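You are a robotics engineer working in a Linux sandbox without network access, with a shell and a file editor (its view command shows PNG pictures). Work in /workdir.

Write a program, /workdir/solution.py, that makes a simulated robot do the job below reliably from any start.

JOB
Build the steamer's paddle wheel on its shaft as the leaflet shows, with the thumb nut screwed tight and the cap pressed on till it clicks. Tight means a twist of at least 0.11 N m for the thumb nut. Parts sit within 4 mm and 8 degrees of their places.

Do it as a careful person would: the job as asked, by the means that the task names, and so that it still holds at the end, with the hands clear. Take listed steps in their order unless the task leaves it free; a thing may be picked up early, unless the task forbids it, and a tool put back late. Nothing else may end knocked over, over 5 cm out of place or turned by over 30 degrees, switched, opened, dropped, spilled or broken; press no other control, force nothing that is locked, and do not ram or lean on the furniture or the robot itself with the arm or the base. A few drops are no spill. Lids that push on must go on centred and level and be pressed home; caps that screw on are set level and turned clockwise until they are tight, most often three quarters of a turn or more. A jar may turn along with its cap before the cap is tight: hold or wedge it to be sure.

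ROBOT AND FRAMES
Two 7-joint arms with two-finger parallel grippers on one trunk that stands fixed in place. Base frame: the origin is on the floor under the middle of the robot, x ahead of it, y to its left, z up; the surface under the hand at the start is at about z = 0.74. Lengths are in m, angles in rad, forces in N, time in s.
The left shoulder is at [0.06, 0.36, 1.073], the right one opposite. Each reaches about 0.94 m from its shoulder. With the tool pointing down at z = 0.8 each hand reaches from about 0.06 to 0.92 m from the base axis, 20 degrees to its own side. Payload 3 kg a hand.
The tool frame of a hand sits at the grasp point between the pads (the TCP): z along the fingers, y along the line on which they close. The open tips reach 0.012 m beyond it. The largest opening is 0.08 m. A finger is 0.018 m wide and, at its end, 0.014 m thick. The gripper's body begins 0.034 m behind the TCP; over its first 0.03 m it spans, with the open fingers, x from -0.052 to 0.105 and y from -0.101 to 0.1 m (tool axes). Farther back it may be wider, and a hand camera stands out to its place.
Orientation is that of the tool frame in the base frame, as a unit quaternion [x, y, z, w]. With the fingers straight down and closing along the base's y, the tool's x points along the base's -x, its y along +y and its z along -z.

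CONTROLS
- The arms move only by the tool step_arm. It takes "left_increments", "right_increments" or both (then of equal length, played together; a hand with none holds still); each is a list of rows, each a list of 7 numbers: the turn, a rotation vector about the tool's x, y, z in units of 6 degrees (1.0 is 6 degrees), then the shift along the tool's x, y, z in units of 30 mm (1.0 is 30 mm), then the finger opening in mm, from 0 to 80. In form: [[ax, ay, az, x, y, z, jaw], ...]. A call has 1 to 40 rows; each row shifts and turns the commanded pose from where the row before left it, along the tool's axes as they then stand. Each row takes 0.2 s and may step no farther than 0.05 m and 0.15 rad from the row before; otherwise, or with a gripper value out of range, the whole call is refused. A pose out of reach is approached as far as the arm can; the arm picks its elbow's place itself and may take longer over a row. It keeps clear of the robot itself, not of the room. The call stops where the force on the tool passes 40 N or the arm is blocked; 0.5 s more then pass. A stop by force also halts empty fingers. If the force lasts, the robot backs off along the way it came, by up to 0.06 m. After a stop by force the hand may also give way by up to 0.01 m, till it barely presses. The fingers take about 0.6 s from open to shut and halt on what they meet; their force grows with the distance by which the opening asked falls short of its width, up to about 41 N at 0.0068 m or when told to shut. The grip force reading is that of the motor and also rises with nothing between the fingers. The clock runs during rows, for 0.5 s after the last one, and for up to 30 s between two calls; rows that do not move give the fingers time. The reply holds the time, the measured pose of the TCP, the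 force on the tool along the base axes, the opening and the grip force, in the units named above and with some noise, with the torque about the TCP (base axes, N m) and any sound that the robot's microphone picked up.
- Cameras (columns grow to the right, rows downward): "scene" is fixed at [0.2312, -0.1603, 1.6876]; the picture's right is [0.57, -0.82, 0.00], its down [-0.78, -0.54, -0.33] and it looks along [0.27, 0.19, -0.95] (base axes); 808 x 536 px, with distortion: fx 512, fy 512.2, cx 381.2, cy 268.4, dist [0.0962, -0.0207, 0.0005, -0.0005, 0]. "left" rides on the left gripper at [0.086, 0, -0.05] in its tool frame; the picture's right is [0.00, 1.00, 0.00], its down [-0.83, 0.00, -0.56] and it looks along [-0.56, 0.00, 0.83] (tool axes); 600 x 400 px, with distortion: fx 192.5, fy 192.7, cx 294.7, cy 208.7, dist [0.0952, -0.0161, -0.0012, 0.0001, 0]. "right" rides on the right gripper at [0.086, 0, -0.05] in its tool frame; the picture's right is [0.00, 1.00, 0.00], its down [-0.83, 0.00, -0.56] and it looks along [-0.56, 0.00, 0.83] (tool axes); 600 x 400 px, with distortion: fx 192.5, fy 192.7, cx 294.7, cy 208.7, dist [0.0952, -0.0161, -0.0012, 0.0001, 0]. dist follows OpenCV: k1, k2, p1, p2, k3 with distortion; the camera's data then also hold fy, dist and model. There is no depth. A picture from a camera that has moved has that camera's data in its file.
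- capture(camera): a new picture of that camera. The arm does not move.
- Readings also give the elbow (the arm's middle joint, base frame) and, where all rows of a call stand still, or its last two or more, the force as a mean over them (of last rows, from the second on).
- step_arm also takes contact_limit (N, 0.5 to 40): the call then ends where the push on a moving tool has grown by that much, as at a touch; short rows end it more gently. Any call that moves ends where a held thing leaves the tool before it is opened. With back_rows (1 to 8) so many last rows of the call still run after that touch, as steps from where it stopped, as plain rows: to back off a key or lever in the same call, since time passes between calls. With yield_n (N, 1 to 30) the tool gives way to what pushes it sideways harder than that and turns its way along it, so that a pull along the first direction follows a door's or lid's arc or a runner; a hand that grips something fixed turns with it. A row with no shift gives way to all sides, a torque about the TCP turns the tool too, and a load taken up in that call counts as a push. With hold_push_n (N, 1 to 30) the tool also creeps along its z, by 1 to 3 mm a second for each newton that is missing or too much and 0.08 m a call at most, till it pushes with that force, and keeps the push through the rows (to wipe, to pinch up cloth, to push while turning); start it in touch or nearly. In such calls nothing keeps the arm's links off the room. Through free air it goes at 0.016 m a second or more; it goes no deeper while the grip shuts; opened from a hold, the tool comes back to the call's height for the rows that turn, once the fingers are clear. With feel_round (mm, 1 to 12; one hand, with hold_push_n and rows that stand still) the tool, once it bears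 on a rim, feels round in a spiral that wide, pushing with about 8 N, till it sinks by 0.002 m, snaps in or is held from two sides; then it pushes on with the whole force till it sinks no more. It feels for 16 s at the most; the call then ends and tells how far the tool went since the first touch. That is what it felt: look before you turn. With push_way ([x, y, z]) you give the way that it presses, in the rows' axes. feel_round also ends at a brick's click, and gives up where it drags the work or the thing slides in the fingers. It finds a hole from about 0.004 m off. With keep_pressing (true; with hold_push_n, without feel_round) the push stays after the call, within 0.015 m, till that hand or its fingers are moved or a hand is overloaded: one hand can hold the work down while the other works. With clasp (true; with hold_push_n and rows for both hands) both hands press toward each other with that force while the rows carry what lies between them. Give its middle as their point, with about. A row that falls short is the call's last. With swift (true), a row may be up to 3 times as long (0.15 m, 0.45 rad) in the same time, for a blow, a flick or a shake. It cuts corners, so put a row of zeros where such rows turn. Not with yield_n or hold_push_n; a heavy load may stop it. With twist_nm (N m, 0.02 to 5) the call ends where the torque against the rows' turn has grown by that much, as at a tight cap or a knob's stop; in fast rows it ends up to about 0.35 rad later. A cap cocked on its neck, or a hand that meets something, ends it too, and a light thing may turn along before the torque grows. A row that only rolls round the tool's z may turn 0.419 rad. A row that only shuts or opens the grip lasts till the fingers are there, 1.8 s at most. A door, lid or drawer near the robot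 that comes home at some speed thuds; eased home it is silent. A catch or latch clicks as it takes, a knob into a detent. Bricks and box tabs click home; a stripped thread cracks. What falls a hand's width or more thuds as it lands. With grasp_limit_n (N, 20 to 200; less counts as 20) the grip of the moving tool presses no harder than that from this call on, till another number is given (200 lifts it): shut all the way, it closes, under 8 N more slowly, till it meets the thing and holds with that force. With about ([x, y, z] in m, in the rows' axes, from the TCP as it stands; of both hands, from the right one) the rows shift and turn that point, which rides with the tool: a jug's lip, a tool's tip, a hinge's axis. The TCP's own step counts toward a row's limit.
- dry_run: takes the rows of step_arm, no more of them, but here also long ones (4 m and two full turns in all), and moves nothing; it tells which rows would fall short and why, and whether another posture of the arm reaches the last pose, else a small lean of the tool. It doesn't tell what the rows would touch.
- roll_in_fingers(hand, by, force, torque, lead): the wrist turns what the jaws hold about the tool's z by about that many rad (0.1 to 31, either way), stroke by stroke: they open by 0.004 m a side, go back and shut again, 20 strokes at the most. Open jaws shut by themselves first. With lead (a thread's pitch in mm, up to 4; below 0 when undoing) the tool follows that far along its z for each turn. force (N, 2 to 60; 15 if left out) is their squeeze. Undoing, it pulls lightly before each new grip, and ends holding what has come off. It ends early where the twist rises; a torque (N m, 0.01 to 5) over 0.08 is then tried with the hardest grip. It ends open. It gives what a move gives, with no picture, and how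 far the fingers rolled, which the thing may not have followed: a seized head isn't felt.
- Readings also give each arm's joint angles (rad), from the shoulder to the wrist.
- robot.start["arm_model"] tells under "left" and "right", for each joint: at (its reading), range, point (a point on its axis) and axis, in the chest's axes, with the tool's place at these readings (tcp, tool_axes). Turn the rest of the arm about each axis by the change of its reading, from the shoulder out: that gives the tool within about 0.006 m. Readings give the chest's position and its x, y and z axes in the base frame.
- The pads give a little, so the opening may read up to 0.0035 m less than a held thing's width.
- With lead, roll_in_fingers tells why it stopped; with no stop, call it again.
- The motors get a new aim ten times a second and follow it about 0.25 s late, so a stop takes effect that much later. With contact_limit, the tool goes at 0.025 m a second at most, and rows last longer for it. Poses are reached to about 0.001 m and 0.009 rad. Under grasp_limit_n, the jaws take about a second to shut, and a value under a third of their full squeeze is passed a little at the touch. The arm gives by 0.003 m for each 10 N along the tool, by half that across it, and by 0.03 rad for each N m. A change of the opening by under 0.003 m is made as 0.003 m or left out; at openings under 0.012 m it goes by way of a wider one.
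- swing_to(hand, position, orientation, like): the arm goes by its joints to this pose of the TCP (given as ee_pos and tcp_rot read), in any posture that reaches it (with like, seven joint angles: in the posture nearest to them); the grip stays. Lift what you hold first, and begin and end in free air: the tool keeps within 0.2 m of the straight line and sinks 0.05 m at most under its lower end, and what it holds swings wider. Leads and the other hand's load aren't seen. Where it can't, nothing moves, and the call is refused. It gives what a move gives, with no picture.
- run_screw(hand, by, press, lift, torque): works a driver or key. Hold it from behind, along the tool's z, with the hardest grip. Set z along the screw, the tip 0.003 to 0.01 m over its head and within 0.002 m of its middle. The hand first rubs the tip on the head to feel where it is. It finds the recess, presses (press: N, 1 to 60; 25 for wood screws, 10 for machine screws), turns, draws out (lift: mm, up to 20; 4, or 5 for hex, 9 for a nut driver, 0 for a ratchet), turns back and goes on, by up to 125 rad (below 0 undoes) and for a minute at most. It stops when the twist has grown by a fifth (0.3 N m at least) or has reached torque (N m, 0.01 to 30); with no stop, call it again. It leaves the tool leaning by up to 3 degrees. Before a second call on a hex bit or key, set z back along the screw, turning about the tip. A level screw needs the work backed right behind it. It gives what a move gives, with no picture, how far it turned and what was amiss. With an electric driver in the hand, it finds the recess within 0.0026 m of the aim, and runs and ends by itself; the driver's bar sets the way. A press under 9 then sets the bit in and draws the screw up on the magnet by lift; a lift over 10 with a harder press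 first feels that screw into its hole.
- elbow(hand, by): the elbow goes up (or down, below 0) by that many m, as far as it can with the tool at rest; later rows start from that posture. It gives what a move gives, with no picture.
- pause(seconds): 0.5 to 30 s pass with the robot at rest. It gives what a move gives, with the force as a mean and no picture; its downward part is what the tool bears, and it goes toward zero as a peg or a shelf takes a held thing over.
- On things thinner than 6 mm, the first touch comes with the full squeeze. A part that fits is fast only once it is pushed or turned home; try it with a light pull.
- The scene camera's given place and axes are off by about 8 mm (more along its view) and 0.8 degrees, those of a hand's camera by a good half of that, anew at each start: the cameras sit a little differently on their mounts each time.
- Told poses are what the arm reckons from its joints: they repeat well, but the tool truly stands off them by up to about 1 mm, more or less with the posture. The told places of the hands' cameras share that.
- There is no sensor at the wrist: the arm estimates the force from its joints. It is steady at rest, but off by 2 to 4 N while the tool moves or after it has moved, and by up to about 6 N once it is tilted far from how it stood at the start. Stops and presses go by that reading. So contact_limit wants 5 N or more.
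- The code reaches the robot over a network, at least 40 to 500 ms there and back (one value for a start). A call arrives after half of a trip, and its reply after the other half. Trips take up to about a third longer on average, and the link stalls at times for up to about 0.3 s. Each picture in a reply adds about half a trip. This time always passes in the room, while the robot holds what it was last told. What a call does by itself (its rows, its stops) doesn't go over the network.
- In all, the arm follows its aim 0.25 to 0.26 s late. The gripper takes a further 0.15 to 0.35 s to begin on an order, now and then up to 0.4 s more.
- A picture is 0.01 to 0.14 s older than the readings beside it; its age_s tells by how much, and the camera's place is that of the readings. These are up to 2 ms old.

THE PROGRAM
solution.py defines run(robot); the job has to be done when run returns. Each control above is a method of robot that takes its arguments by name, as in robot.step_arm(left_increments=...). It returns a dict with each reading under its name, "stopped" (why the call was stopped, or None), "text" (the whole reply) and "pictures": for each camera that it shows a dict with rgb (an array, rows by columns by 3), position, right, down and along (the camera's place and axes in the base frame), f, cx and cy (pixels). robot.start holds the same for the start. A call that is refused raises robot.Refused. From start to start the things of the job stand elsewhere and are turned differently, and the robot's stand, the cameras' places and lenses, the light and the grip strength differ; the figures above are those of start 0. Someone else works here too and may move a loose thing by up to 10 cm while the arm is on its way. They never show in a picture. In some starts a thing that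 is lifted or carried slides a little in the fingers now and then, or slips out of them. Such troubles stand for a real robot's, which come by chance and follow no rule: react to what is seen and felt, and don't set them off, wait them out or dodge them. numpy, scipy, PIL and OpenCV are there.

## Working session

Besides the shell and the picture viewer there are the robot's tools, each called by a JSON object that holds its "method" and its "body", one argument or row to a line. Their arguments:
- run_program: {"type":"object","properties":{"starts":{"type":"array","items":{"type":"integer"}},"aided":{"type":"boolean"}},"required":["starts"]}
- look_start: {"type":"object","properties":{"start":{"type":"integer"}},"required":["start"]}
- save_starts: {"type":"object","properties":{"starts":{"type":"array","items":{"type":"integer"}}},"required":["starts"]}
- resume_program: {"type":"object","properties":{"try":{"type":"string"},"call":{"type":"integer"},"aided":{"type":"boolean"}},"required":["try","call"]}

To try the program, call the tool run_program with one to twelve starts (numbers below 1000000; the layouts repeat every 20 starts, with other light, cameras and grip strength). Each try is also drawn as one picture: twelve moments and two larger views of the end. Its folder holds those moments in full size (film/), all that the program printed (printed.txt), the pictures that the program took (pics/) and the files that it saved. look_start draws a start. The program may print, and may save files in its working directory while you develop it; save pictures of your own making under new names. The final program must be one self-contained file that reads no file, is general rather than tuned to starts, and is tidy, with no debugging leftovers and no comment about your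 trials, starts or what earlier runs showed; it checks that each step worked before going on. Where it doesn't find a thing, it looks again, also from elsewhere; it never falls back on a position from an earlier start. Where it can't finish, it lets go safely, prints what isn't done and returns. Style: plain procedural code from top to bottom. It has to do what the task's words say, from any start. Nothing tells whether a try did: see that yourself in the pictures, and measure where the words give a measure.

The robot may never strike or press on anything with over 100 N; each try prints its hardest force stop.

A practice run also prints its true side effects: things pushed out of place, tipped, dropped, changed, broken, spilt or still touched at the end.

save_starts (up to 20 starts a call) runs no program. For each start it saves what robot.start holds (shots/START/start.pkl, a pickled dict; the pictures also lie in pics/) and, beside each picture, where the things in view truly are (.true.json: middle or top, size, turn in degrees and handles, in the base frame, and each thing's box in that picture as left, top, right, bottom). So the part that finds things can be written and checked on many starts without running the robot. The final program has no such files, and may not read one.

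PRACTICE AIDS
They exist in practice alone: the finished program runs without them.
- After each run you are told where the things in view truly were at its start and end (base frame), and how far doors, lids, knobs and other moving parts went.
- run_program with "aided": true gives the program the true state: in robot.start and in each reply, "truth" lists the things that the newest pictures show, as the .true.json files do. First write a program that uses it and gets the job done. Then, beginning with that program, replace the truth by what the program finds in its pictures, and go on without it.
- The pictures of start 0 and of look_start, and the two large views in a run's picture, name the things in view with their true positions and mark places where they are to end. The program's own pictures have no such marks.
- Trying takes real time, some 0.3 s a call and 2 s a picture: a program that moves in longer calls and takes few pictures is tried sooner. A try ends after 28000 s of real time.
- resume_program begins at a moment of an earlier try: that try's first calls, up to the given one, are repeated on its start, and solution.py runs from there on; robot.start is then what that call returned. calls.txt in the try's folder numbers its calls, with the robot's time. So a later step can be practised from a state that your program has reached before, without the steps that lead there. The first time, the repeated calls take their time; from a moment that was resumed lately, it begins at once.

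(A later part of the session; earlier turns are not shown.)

```bash
cd /workdir; cat > solution.py <<'E'
import numpy as np, time, pickle
from scipy.spatial.transform import Rotation as Rot
S={}
def pose(h):
    r=S['r']; return np.array(r[h+'_ee_pos']), Rot.from_quat(r[h+'_tcp_rot']).as_matrix()
def down(yaw=0,pitch=0):
    return (Rot.from_euler('z',yaw,degrees=True)*Rot.from_euler('y',-pitch,degrees=True)).as_matrix()@np.diag([-1.,1,-1])
def move(h,p,R,jaw=80,**k):
    p0,R0=pose(h); p=np.array(p,float)
    rv=Rot.from_matrix(R0.T@R).as_rotvec()
    n=int(max(np.linalg.norm(p-p0)/0.04,np.linalg.norm(rv)/0.12))+1
    rows=[];Rc=R0
    for i in range(n):
        rows.append(list(rv/n/np.radians(6))+list(Rc.T@(p-p0)/n/0.03)+[jaw])
        Rc=Rc@Rot.from_rotvec(rv/n).as_matrix()
    rows+= [[0]*6+[jaw]]*2
    t=time.time()
    S['r']=S['robot'].step_arm(**{h+'_increments':rows},**k)
    p1,R1=pose(h)
    print('move',n,'err',np.round((p1-p)*1000,1),np.round(Rot.from_matrix(R1@R.T).as_rotvec(degrees=True),2),S['r']['stopped'],list(S['r'].get('pictures',{})),round(time.time()-t,2))
def cam(h,target,dist,yaw,pitch):
    R=down(yaw,pitch); al=R@np.array([-0.562,0,0.827])
    p=np.array(target)-al*dist-R@np.array([0.086,0,-0.05])
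    move(h,p,R); move(h,p,R)
    t=time.time(); r=S['robot'].capture(camera=h); print('cap',time.time()-t)
    return r
def run(robot):
    S['robot']=robot; S['r']=robot.start
    print(robot.start.get('truth'))
    move('right',[0.45,-0.45,1.05],down())
    print(S['r']['text'])
    for z,x in ((0.93,0.845),(0.82,0.78)):
        for y in (0.22,0.09,-0.04):
            r=cam('left',[x,y,z],0.18,0,20)
    print(r['text'])
    move('left',[0.5,0.2,1.05],down())
    robot.capture(camera='scene')
E
```

```text
(no output)
```

{"method": "run_program", "body": {
  "starts": [0],
  "aided": true
}}

```text
start 0: the program ran to its end; ended at 26 s after 21 calls; force stops 0; side effects: none; picture: runs/003_start0/film.png
truly, at the start (base frame, m): wheel shaft stand middle [0.503, 0.006, 0.827], turned -46.0 degrees; wheel rim middle [0.465, 0.251, 0.758], turned -93.0 degrees; wheel rim middle [0.608, 0.236, 0.758], turned -83.0 degrees; spacer sleeve middle [0.514, 0.104, 0.773], turned 153.0 degrees; paddle board middle [0.432, -0.166, 0.787], turned -93.0 degrees; paddle board middle [0.492, -0.169, 0.787], turned -93.0 degrees; paddle board middle [0.552, -0.172, 0.787], turned -93.0 degrees; paddle board middle [0.612, -0.175, 0.787], turned -93.0 degrees; paddle board middle [0.429, -0.238, 0.787], turned -93.0 degrees; paddle board middle [0.489, -0.241, 0.787], turned -93.0 degrees; paddle board middle [0.549, -0.244, 0.787], turned -93.0 degrees; paddle board middle [0.609, -0.247, 0.787], turned -93.0 degrees; belt pulley middle [0.652, 0.051, 0.755], turned 119.0 degrees; thrust collar middle [0.398, 0.072, 0.754], turned -35.0 degrees; thumb nut middle [0.614, -0.131, 0.756], turned -5.0 degrees; shaft cap middle [0.582, 0.128, 0.757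], turned -81.0 degrees
truly, at the end (base frame, m): wheel shaft stand middle [0.503, 0.006, 0.827], turned -46.0 degrees; wheel rim middle [0.465, 0.251, 0.758], turned -93.0 degrees; wheel rim middle [0.608, 0.236, 0.758], turned -83.0 degrees; spacer sleeve middle [0.514, 0.104, 0.773], turned 153.0 degrees; paddle board middle [0.432, -0.166, 0.787], turned -93.0 degrees; paddle board middle [0.492, -0.169, 0.787], turned -93.0 degrees; paddle board middle [0.552, -0.172, 0.787], turned -93.0 degrees; paddle board middle [0.612, -0.175, 0.787], turned -93.0 degrees; paddle board middle [0.429, -0.238, 0.787], turned -93.0 degrees; paddle board middle [0.489, -0.241, 0.787], turned -93.0 degrees; paddle board middle [0.549, -0.244, 0.787], turned -93.0 degrees; paddle board middle [0.609, -0.247, 0.787], turned -93.0 degrees; belt pulley middle [0.652, 0.051, 0.755], turned 119.0 degrees; thrust collar middle [0.398, 0.072, 0.754], turned -35.0 degrees; thumb nut middle [0.614, -0.131, 0.756], turned -5.0 degrees; shaft cap middle [0.582, 0.128, 0.757], turned -81.0 degrees
 0.005, 0.072], 'yaw': -93.0, 'tilt': 0, 'foot_top_z': [0.751, 0.823]}, {'name': 'belt pulley', 'centre': [0.652, 0.051, 0.755], 'size': [0.044, 0.044, 0.012], 'yaw': 119.0, 'tilt': 0, 'foot_top_z': [0.749, 0.761]}, {'name': 'thrust collar', 'centre': [0.398, 0.072, 0.754], 'size': [0.022, 0.022, 0.01], 'yaw': -35.0, 'tilt': 0, 'foot_top_z': [0.749, 0.759]}, {'name': 'thumb nut', 'centre': [0.614, -0.131, 0.756], 'size': [0.026, 0.026, 0.014], 'yaw': -5.0, 'tilt': 0, 'foot_top_z': [0.749, 0.763]}, {'name': 'shaft cap', 'centre': [0.582, 0.128, 0.757], 'size': [0.016, 0.016, 0.016], 'yaw': -81.0, 'tilt': 0, 'foot_top_z': [0.749, 0.764]}]
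move 7 err [ 0.4  0.1 -0.5] [0.23 0.   0.  ] None [] 2.64
time_s: 2.4
left_ee_pos: [0.5962, 0.2798, 1.0525]
left_tcp_rot: [0.0, 1.0, 0.0, 0.0]
left_contact_force: [0.3, 0.6, -0.3]
left_mean force: [0.0, 0.05, -0.1]
left_ft_torque: [-0.07, 0.05, -0.2]
left_finger_gap: 0.08
left_gripper_force: 0.0
left_joint angles: [0.112, 0.002, 0.037, 2.115, 0.0, 1.025, 0.148]
left_elbow: [0.1422, 0.3482, 1.389]
right_ee_pos: [0.4504, -0.4499, 1.0495]
right_tcp_rot: [0.0, 1.0, 0.002, 0.0]
right_contact_force: [0.3, 0.7, -1.4]
right_mean force: [-0.25, 1.17, -1.77]
right_ft_torque: [-0.09, 0.13, 0.05]
right_finger_gap: 0.08
right_gripper_force: 0.2
right_joint angles: [-0.084, -0.428, -0.138, 2.566, -0.065, 1.002, -0.175]
right_elbow: [0.0029, -0.367, 1.3941]
right joints allow a turn about the tool's z of: [3.142, -4.189]
chest position: [-0.0003, -0.0, 1.0729]
chest axes: [[1.0, -0.0001, 0.0001], [0.0001, 1.0, 0.0], [-0.0001, 0.0, 1.0]]
move 6 err [ 0.3  0.1 -0.1] [-0.02  0.08  0.11] None [] 2.29
move 1 err [ 0.3  0.2 -0. ] [-0.02  0.08  0.11] None [] 1.31
cap 2.2474405765533447
move 4 err [-1.3 -0.2 -0.4] [ 0.15  0.08 -0.21] None [] 2.54
move 1 err [-0.1 -0.1  0.5] [ 0.04  0.08 -0.23] None [] 1.31
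cap 1.227546215057373
move 4 err [-0.   0.1  0.4] [-0.04 -0.28  0.23] None [] 2.29
move 1 err [ 0.7 -0.1 -0.2] [-0.04 -0.28  0.23] None [] 2.81
cap 1.1502761840820312
move 8 err [0.6 0.1 0.2] [0.11 0.19 0.02] None [] 3.9
move 1 err [0.6 0.  0.2] [0.11 0.19 0.02] None [] 1.62
cap 1.896979808807373
move 4 err [-0.7 -0.3 -0.1] [-0.43 -0.04 -0.19] None [] 2.59
move 1 err [-0.1  0.4  0.8] [ 0.27 -0.04 -0.19] None [] 1.59
cap 1.1551570892333984
move 4 err [-0.   0.2 -0.6] [-0.13 -0.15  0.09] None [] 2.51
move 1 err [ 0.6 -0.7  0.3] [0.34 0.08 0.06] None [] 2.48
cap 1.178330898284912
taken
move 10 err [-0.3  1.2 -1.1] [-0.46  0.   -0.11] None [] 3.99
```

```bash
cd /workdir; ls runs/003_start0 runs/003_start0/*/; cat runs/003_start0/calls.txt | head; python3 - <<'E'
import cv2, numpy as np,glob
f=sorted(glob.glob('runs/003_start0/pics/*left.png'))
print(f)
ims=[cv2.imread(i)[::-1,::-1] for i in f[-6:]]
cv2.imwrite('w/a.png',np.vstack([np.hstack(ims[:3]),np.hstack(ims[3:])]))
E
```

```text
runs/003_start0:
calls.txt
film
film.png
pics
printed.txt
solution.py

runs/003_start0/film/:
00_0s.png
01_6s.png
02_6s.png
03_11s.png
04_11s.png
05_16s.png
06_16s.png
07_22s.png
08_22s.png
09_26s.png
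10_26s.png
11_26s.png

runs/003_start0/pics/:
000_left.json
000_left.png
000_right.json
000_right.png
000_scene.json
000_scene.png
005_left.json
005_left.png
008_left.json
008_left.png
012_left.json
012_left.png
016_left.json
016_left.png
019_left.json
019_left.png
023_left.json
023_left.png
025_scene.json
025_scene.png
1 2.4 s step_arm
2 4.6 s step_arm
3 5.8 s step_arm
4 6.0 s capture
5 7.8 s step_arm
6 9.1 s step_arm
7 9.2 s capture
8 11.1 s step_arm
9 12.3 s step_arm
10 12.4 s capture
['runs/003_start0/pics/000_left.png', 'runs/003_start0/pics/005_left.png', 'runs/003_start0/pics/008_left.png', 'runs/003_start0/pics/012_left.png', 'runs/003_start0/pics/016_left.png', 'runs/003_start0/pics/019_left.png', 'runs/003_start0/pics/023_left.png']
```

View /workdir/w/a.png

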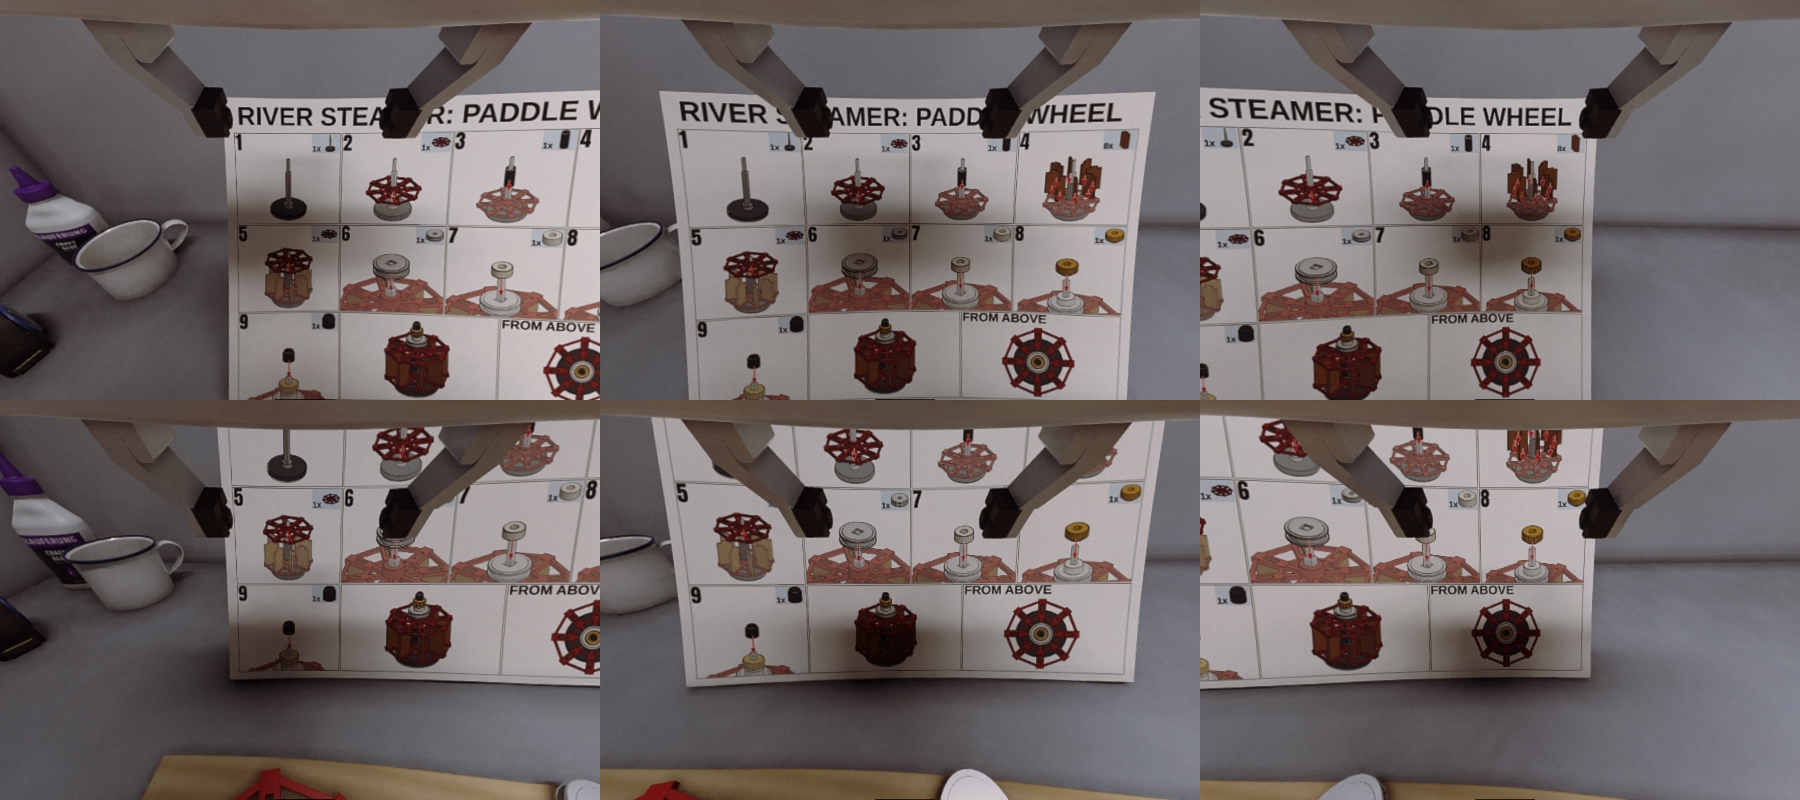

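View /workdir/runs/003_start0/film.png

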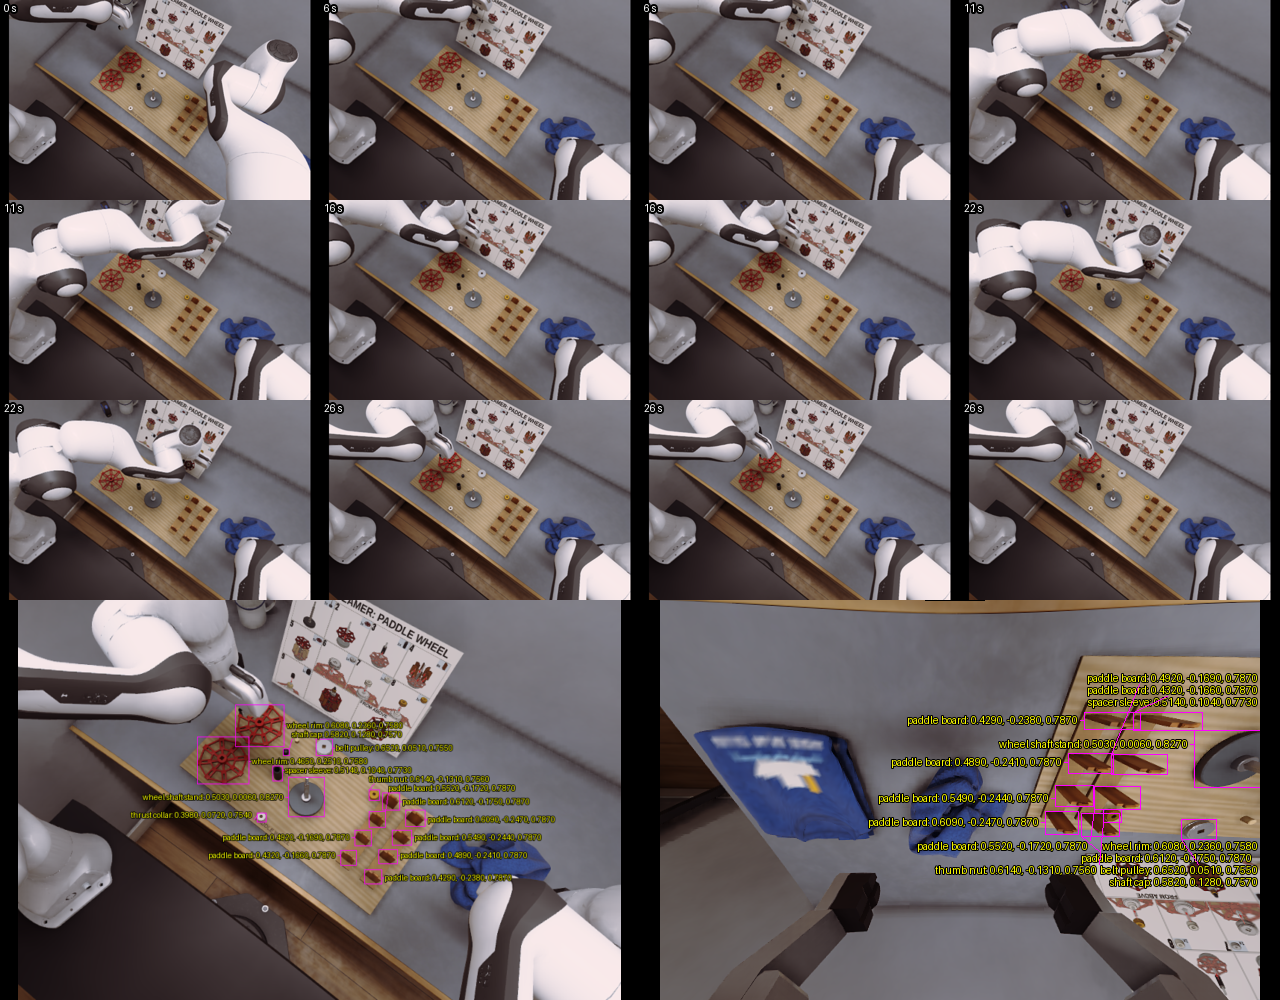

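```bash
cd /workdir; python3 - <<'E'
import cv2, numpy as np,glob
a=cv2.imread('runs/003_start0/pics/008_left.png')[::-1,::-1][125:400,70:550]
a=cv2.resize(a,None,fx=3.6,fy=3.6,interpolation=cv2.INTER_CUBIC)
cv2.imwrite('w/a.png',np.clip(a*1.5,0,255).astype(np.uint8))
s=open('solution.py').read()
s=s[:s.index('def run(')]
open('w/probe_lib.py','w').write(s)
s+='''
def run(robot):
    S['robot']=robot; S['r']=robot.start
    T=robot.start['truth']
    move('right',[0.45,-0.45,1.05],down())
    def c(h,p,d,yaw,pitch):
        R=down(yaw,pitch); al=R@np.array([-0.562,0,0.827])
        p=np.array(p)-al*d-R@np.array([0.086,0,-0.05])
        move(h,p,R)
        r=robot.capture(camera=h)
        print(r['text'],[k for k in r])
    c('left',[0.465,0.251,0.758],0.15,0,0)
    c('left',[0.465,0.251,0.758],0.13,0,-30)
    c('left',[0.608,0.236,0.758],0.13,0,-30)
    c('left',[0.608,0.236,0.758],0.15,0,0)
    move('left',[0.55,0.236,1.0],down())
    c('left',[0.503,0.006,0.89],0.16,0,0)
    c('left',[0.503,0.006,0.88],0.15,-60,20)
    c('left',[0.503,0.006,0.82],0.17,-60,20)
    c('left',[0.503,0.006,0.90],0.14,-60,-30)
    move('left',[0.6,0.1,1.0],down())
    c('left',[0.652,0.051,0.755],0.14,0,0)
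    c('left',[0.582,0.128,0.757],0.14,0,-20)
    move('left',[0.45,0.4,1.05],down())
    c('right',[0.489,-0.241,0.80],0.15,0,0)
    c('right',[0.43,-0.238,0.79],0.15,0,20)
    c('right',[0.489,-0.241,0.80],0.15,60,0)
    c('right',[0.614,-0.131,0.756],0.17,0,-20)
'''
open('solution.py','w').write(s)
E
```

```text
(no output)
```

View /workdir/w/a.png

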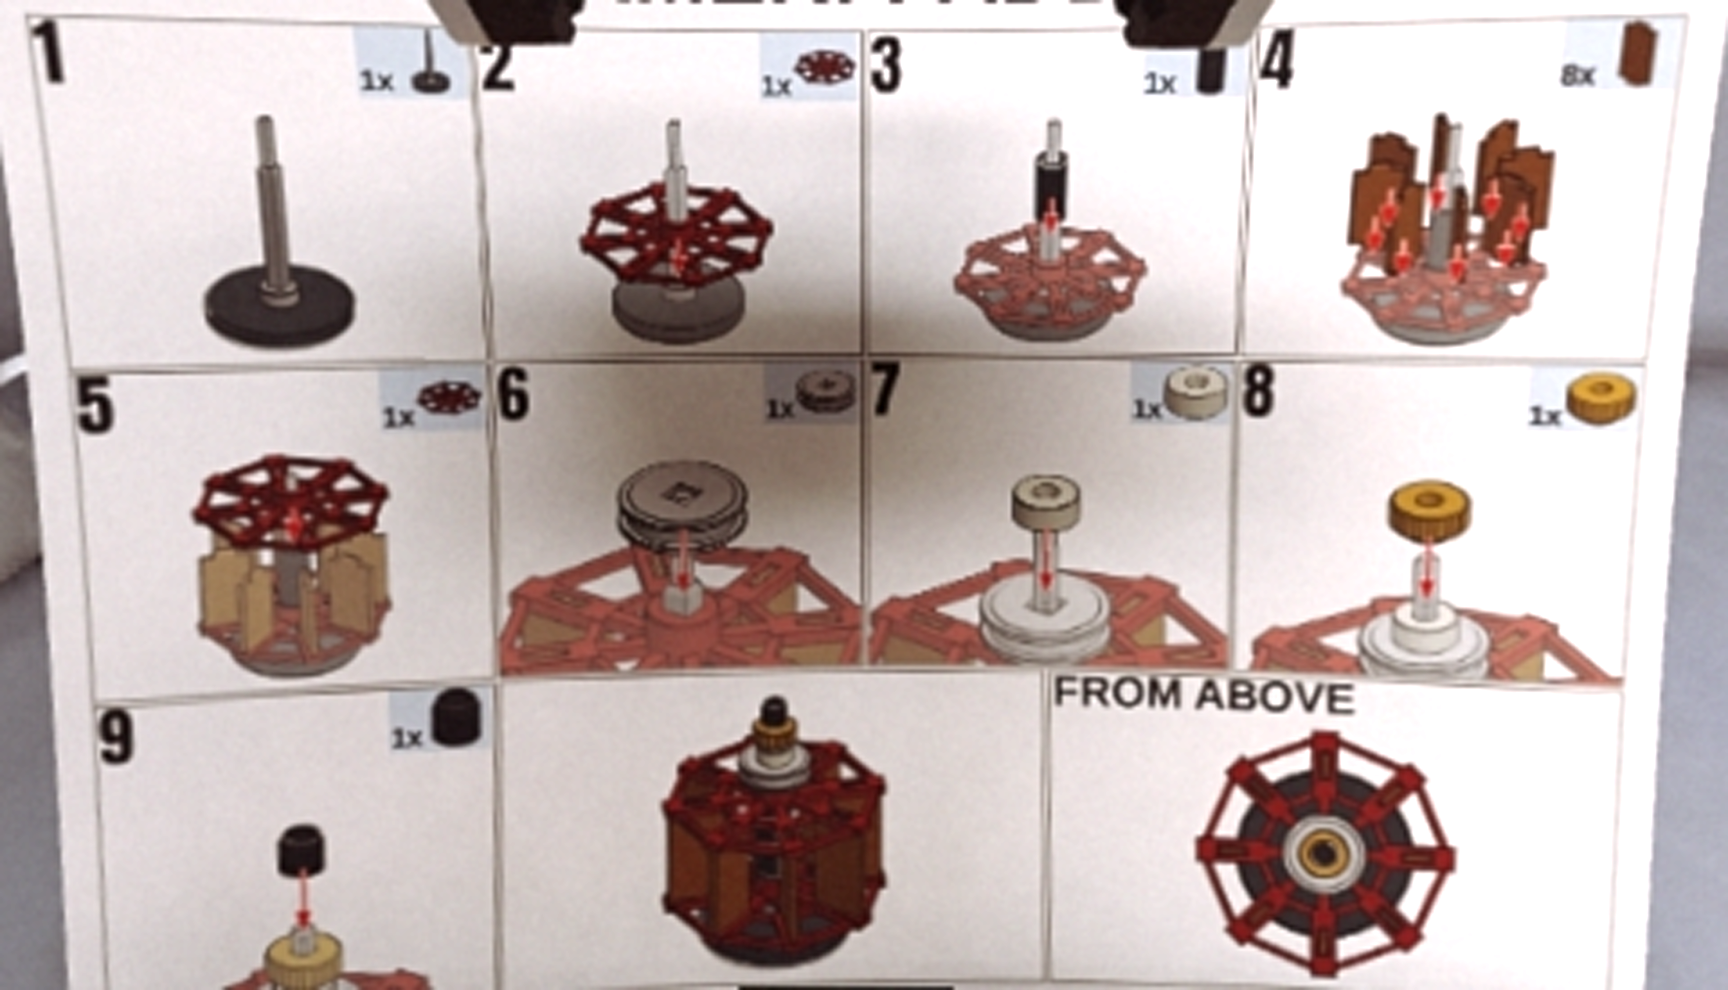

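{"method": "run_program", "body": {
  "starts": [0],
  "aided": true
}}

```text
start 0: the program ran to its end; ended at 45 s after 32 calls; force stops 0; side effects: none; picture: runs/004_start0/film.png
truly, at the start (base frame, m): wheel shaft stand middle [0.503, 0.006, 0.827], turned -46.0 degrees; wheel rim middle [0.465, 0.251, 0.758], turned -93.0 degrees; wheel rim middle [0.608, 0.236, 0.758], turned -83.0 degrees; spacer sleeve middle [0.514, 0.104, 0.773], turned 153.0 degrees; paddle board middle [0.432, -0.166, 0.787], turned -93.0 degrees; paddle board middle [0.492, -0.169, 0.787], turned -93.0 degrees; paddle board middle [0.552, -0.172, 0.787], turned -93.0 degrees; paddle board middle [0.612, -0.175, 0.787], turned -93.0 degrees; paddle board middle [0.429, -0.238, 0.787], turned -93.0 degrees; paddle board middle [0.489, -0.241, 0.787], turned -93.0 degrees; paddle board middle [0.549, -0.244, 0.787], turned -93.0 degrees; paddle board middle [0.609, -0.247, 0.787], turned -93.0 degrees; belt pulley middle [0.652, 0.051, 0.755], turned 119.0 degrees; thrust collar middle [0.398, 0.072, 0.754], turned -35.0 degrees; thumb nut middle [0.614, -0.131, 0.756], turned -5.0 degrees; shaft cap middle [0.582, 0.128, 0.757], turned -81.0 degrees
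truly, at the end (base frame, m): wheel shaft stand middle [0.503, 0.006, 0.827], turned -46.0 degrees; wheel rim middle [0.465, 0.251, 0.758], turned -93.0 degrees; wheel rim middle [0.608, 0.236, 0.758], turned -83.0 degrees; spacer sleeve middle [0.514, 0.104, 0.773], turned 153.0 degrees; paddle board middle [0.432, -0.166, 0.787], turned -93.0 degrees; paddle board middle [0.492, -0.169, 0.787], turned -93.0 degrees; paddle board middle [0.552, -0.172, 0.787], turned -93.0 degrees; paddle board middle [0.612, -0.175, 0.787], turned -93.0 degrees; paddle board middle [0.489, -0.241, 0.787], turned -93.0 degrees; paddle board middle [0.549, -0.244, 0.787], turned -93.0 degrees; paddle board middle [0.609, -0.247, 0.787], turned -93.0 degrees; belt pulley middle [0.652, 0.051, 0.755], turned 119.0 degrees; thrust collar middle [0.398, 0.072, 0.754], turned -35.0 degrees; thumb nut middle [0.614, -0.131, 0.756], turned -5.0 degrees; shaft cap middle [0.582, 0.128, 0.757], turned -81.0 degrees; paddle wheel work board middle [0.522, 0.02, 0.751], turned -93.0 degrees
move 7 err [ 0.4  0.1 -0.5] [0.23 0.   0.  ] None [] 3.56
move 7 err [-0.4  0.   0.8] [0. 0. 0.] None [] 3.26
taken ['stopped', 'text', 'taken', 'truth', 'pictures']
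move 5 err [-0.1  0.7 -0.7] [-0.03  0.02 -0.11] None [] 2.75
taken ['stopped', 'text', 'taken', 'truth', 'pictures']
move 4 err [-0.3 -0.3  0.2] [-0.02  0.16  0.36] None [] 2.24
taken ['stopped', 'text', 'taken', 'truth', 'pictures']
move 5 err [ 0.8  0.4 -0.5] [ 0.11  0.   -0.11] None [] 2.51
taken ['stopped', 'text', 'taken', 'truth', 'pictures']
move 5 err [-0.8  0.1  0.1] [ 0.11  0.11 -0.11] None [] 2.6
move 6 err [ 0.1 -0.4  0.3] [-0.23 -0.23  0.  ] None [] 3.59
taken ['stopped', 'text', 'taken', 'truth', 'pictures']
move 10 err [ 0.1 -0.1  0.4] [ 0.29 -0.12  0.09] None [] 4.05
taken ['stopped', 'text', 'taken', 'truth', 'pictures']
move 2 err [-0.1  0.4  0. ] [-0.33 -0.02  0.12] None [] 2.15
taken ['stopped', 'text', 'taken', 'truth', 'pictures']
move 8 err [ 0.2 -1.  -0.5] [ 0.17  0.16 -0.02] None [] 3.79
taken ['stopped', 'text', 'taken', 'truth', 'pictures']
move 10 err [0.5 0.3 0.5] [ 0.23  0.   -0.23] None [] 4.31
move 5 err [ 0.1 -1.1  0.1] [-0.46  0.11  0.34] None [] 3.62
taken ['stopped', 'text', 'taken', 'truth', 'pictures']
move 3 err [ 0.1  0.1 -0. ] [ 0.05 -0.19 -0.36] None [] 1.93
taken ['stopped', 'text', 'taken', 'truth', 'pictures']
move 10 err [-0.2  0.5  0.2] [0.   0.11 0.11] None [] 4.11
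move 7 err [-0.1 -0.2 -1.1] [-0.23 -0.34  0.11] None [] 3.76
taken ['stopped', 'text', 'taken', 'truth', 'pictures']
move 3 err [ 0.3 -0.4  0.5] [ 0.13  0.55 -0.09] None [] 2.55
taken ['stopped', 'text', 'taken', 'truth', 'pictures']
move 10 err [-0.3  0.2  1.1] [-0.1  -0.06  0.  ] None [] 4.12
taken ['stopped', 'text', 'taken', 'truth', 'pictures']
move 10 err [-0.7  0.  -0.4] [-0.09 -0.55  0.13] None [] 3.97
taken ['stopped', 'text', 'taken', 'truth', 'pictures']
```

```bash
cd /workdir; cat > w/grid.py <<'E'
import cv2, numpy as np, sys, glob
# usage: grid.py out cols scale crop(x0,y0,x1,y1|full) files...
out,cols,sc,crop=sys.argv[1],int(sys.argv[2]),float(sys.argv[3]),sys.argv[4]
ims=[]
for f in sys.argv[5:]:
    a=cv2.imread(f)
    if crop!='full':
        x0,y0,x1,y1=map(int,crop.split(',')); a=a[y0:y1,x0:x1]
    a=cv2.resize(a,None,fx=sc,fy=sc,interpolation=cv2.INTER_CUBIC)
    g=min(2.0,220/max(np.percentile(a,99),1)); a=np.clip(a*max(g,1),0,255).astype(np.uint8)
    cv2.putText(a,'/'.join(f.split('/')[-3::2])[:-4],(3,14),0,0.5,(0,255,0),1)
    ims.append(a)
H=max(i.shape[0] for i in ims);W=max(i.shape[1] for i in ims)
ims=[cv2.copyMakeBorder(i,0,H-i.shape[0],0,W-i.shape[1],0) for i in ims]
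while len(ims)%cols: ims.append(ims[0]*0)
cv2.imwrite(out,np.vstack([np.hstack(ims[i:i+cols]) for i in range(0,len(ims),cols)]))
E
F=($(ls runs/004_start0/pics/*.png | tail -n +4)); echo ${F[@]}; python3 w/grid.py w/a.png 2 2.6 140,60,460,320 ${F[@]:0:4}; python3 w/grid.py w/b.png 3 2.0 140,60,460,380 ${F[@]:4:6};  python3 w/grid.py w/c.png 2 2.6 140,60,460,320 ${F[@]:10:4}
```

```text
runs/004_start0/pics/003_left.png runs/004_start0/pics/006_left.png runs/004_start0/pics/008_left.png runs/004_start0/pics/010_left.png runs/004_start0/pics/014_left.png runs/004_start0/pics/017_left.png runs/004_start0/pics/019_left.png runs/004_start0/pics/021_left.png runs/004_start0/pics/025_left.png runs/004_start0/pics/027_left.png runs/004_start0/pics/031_right.png runs/004_start0/pics/033_right.png runs/004_start0/pics/036_right.png runs/004_start0/pics/038_right.png
```

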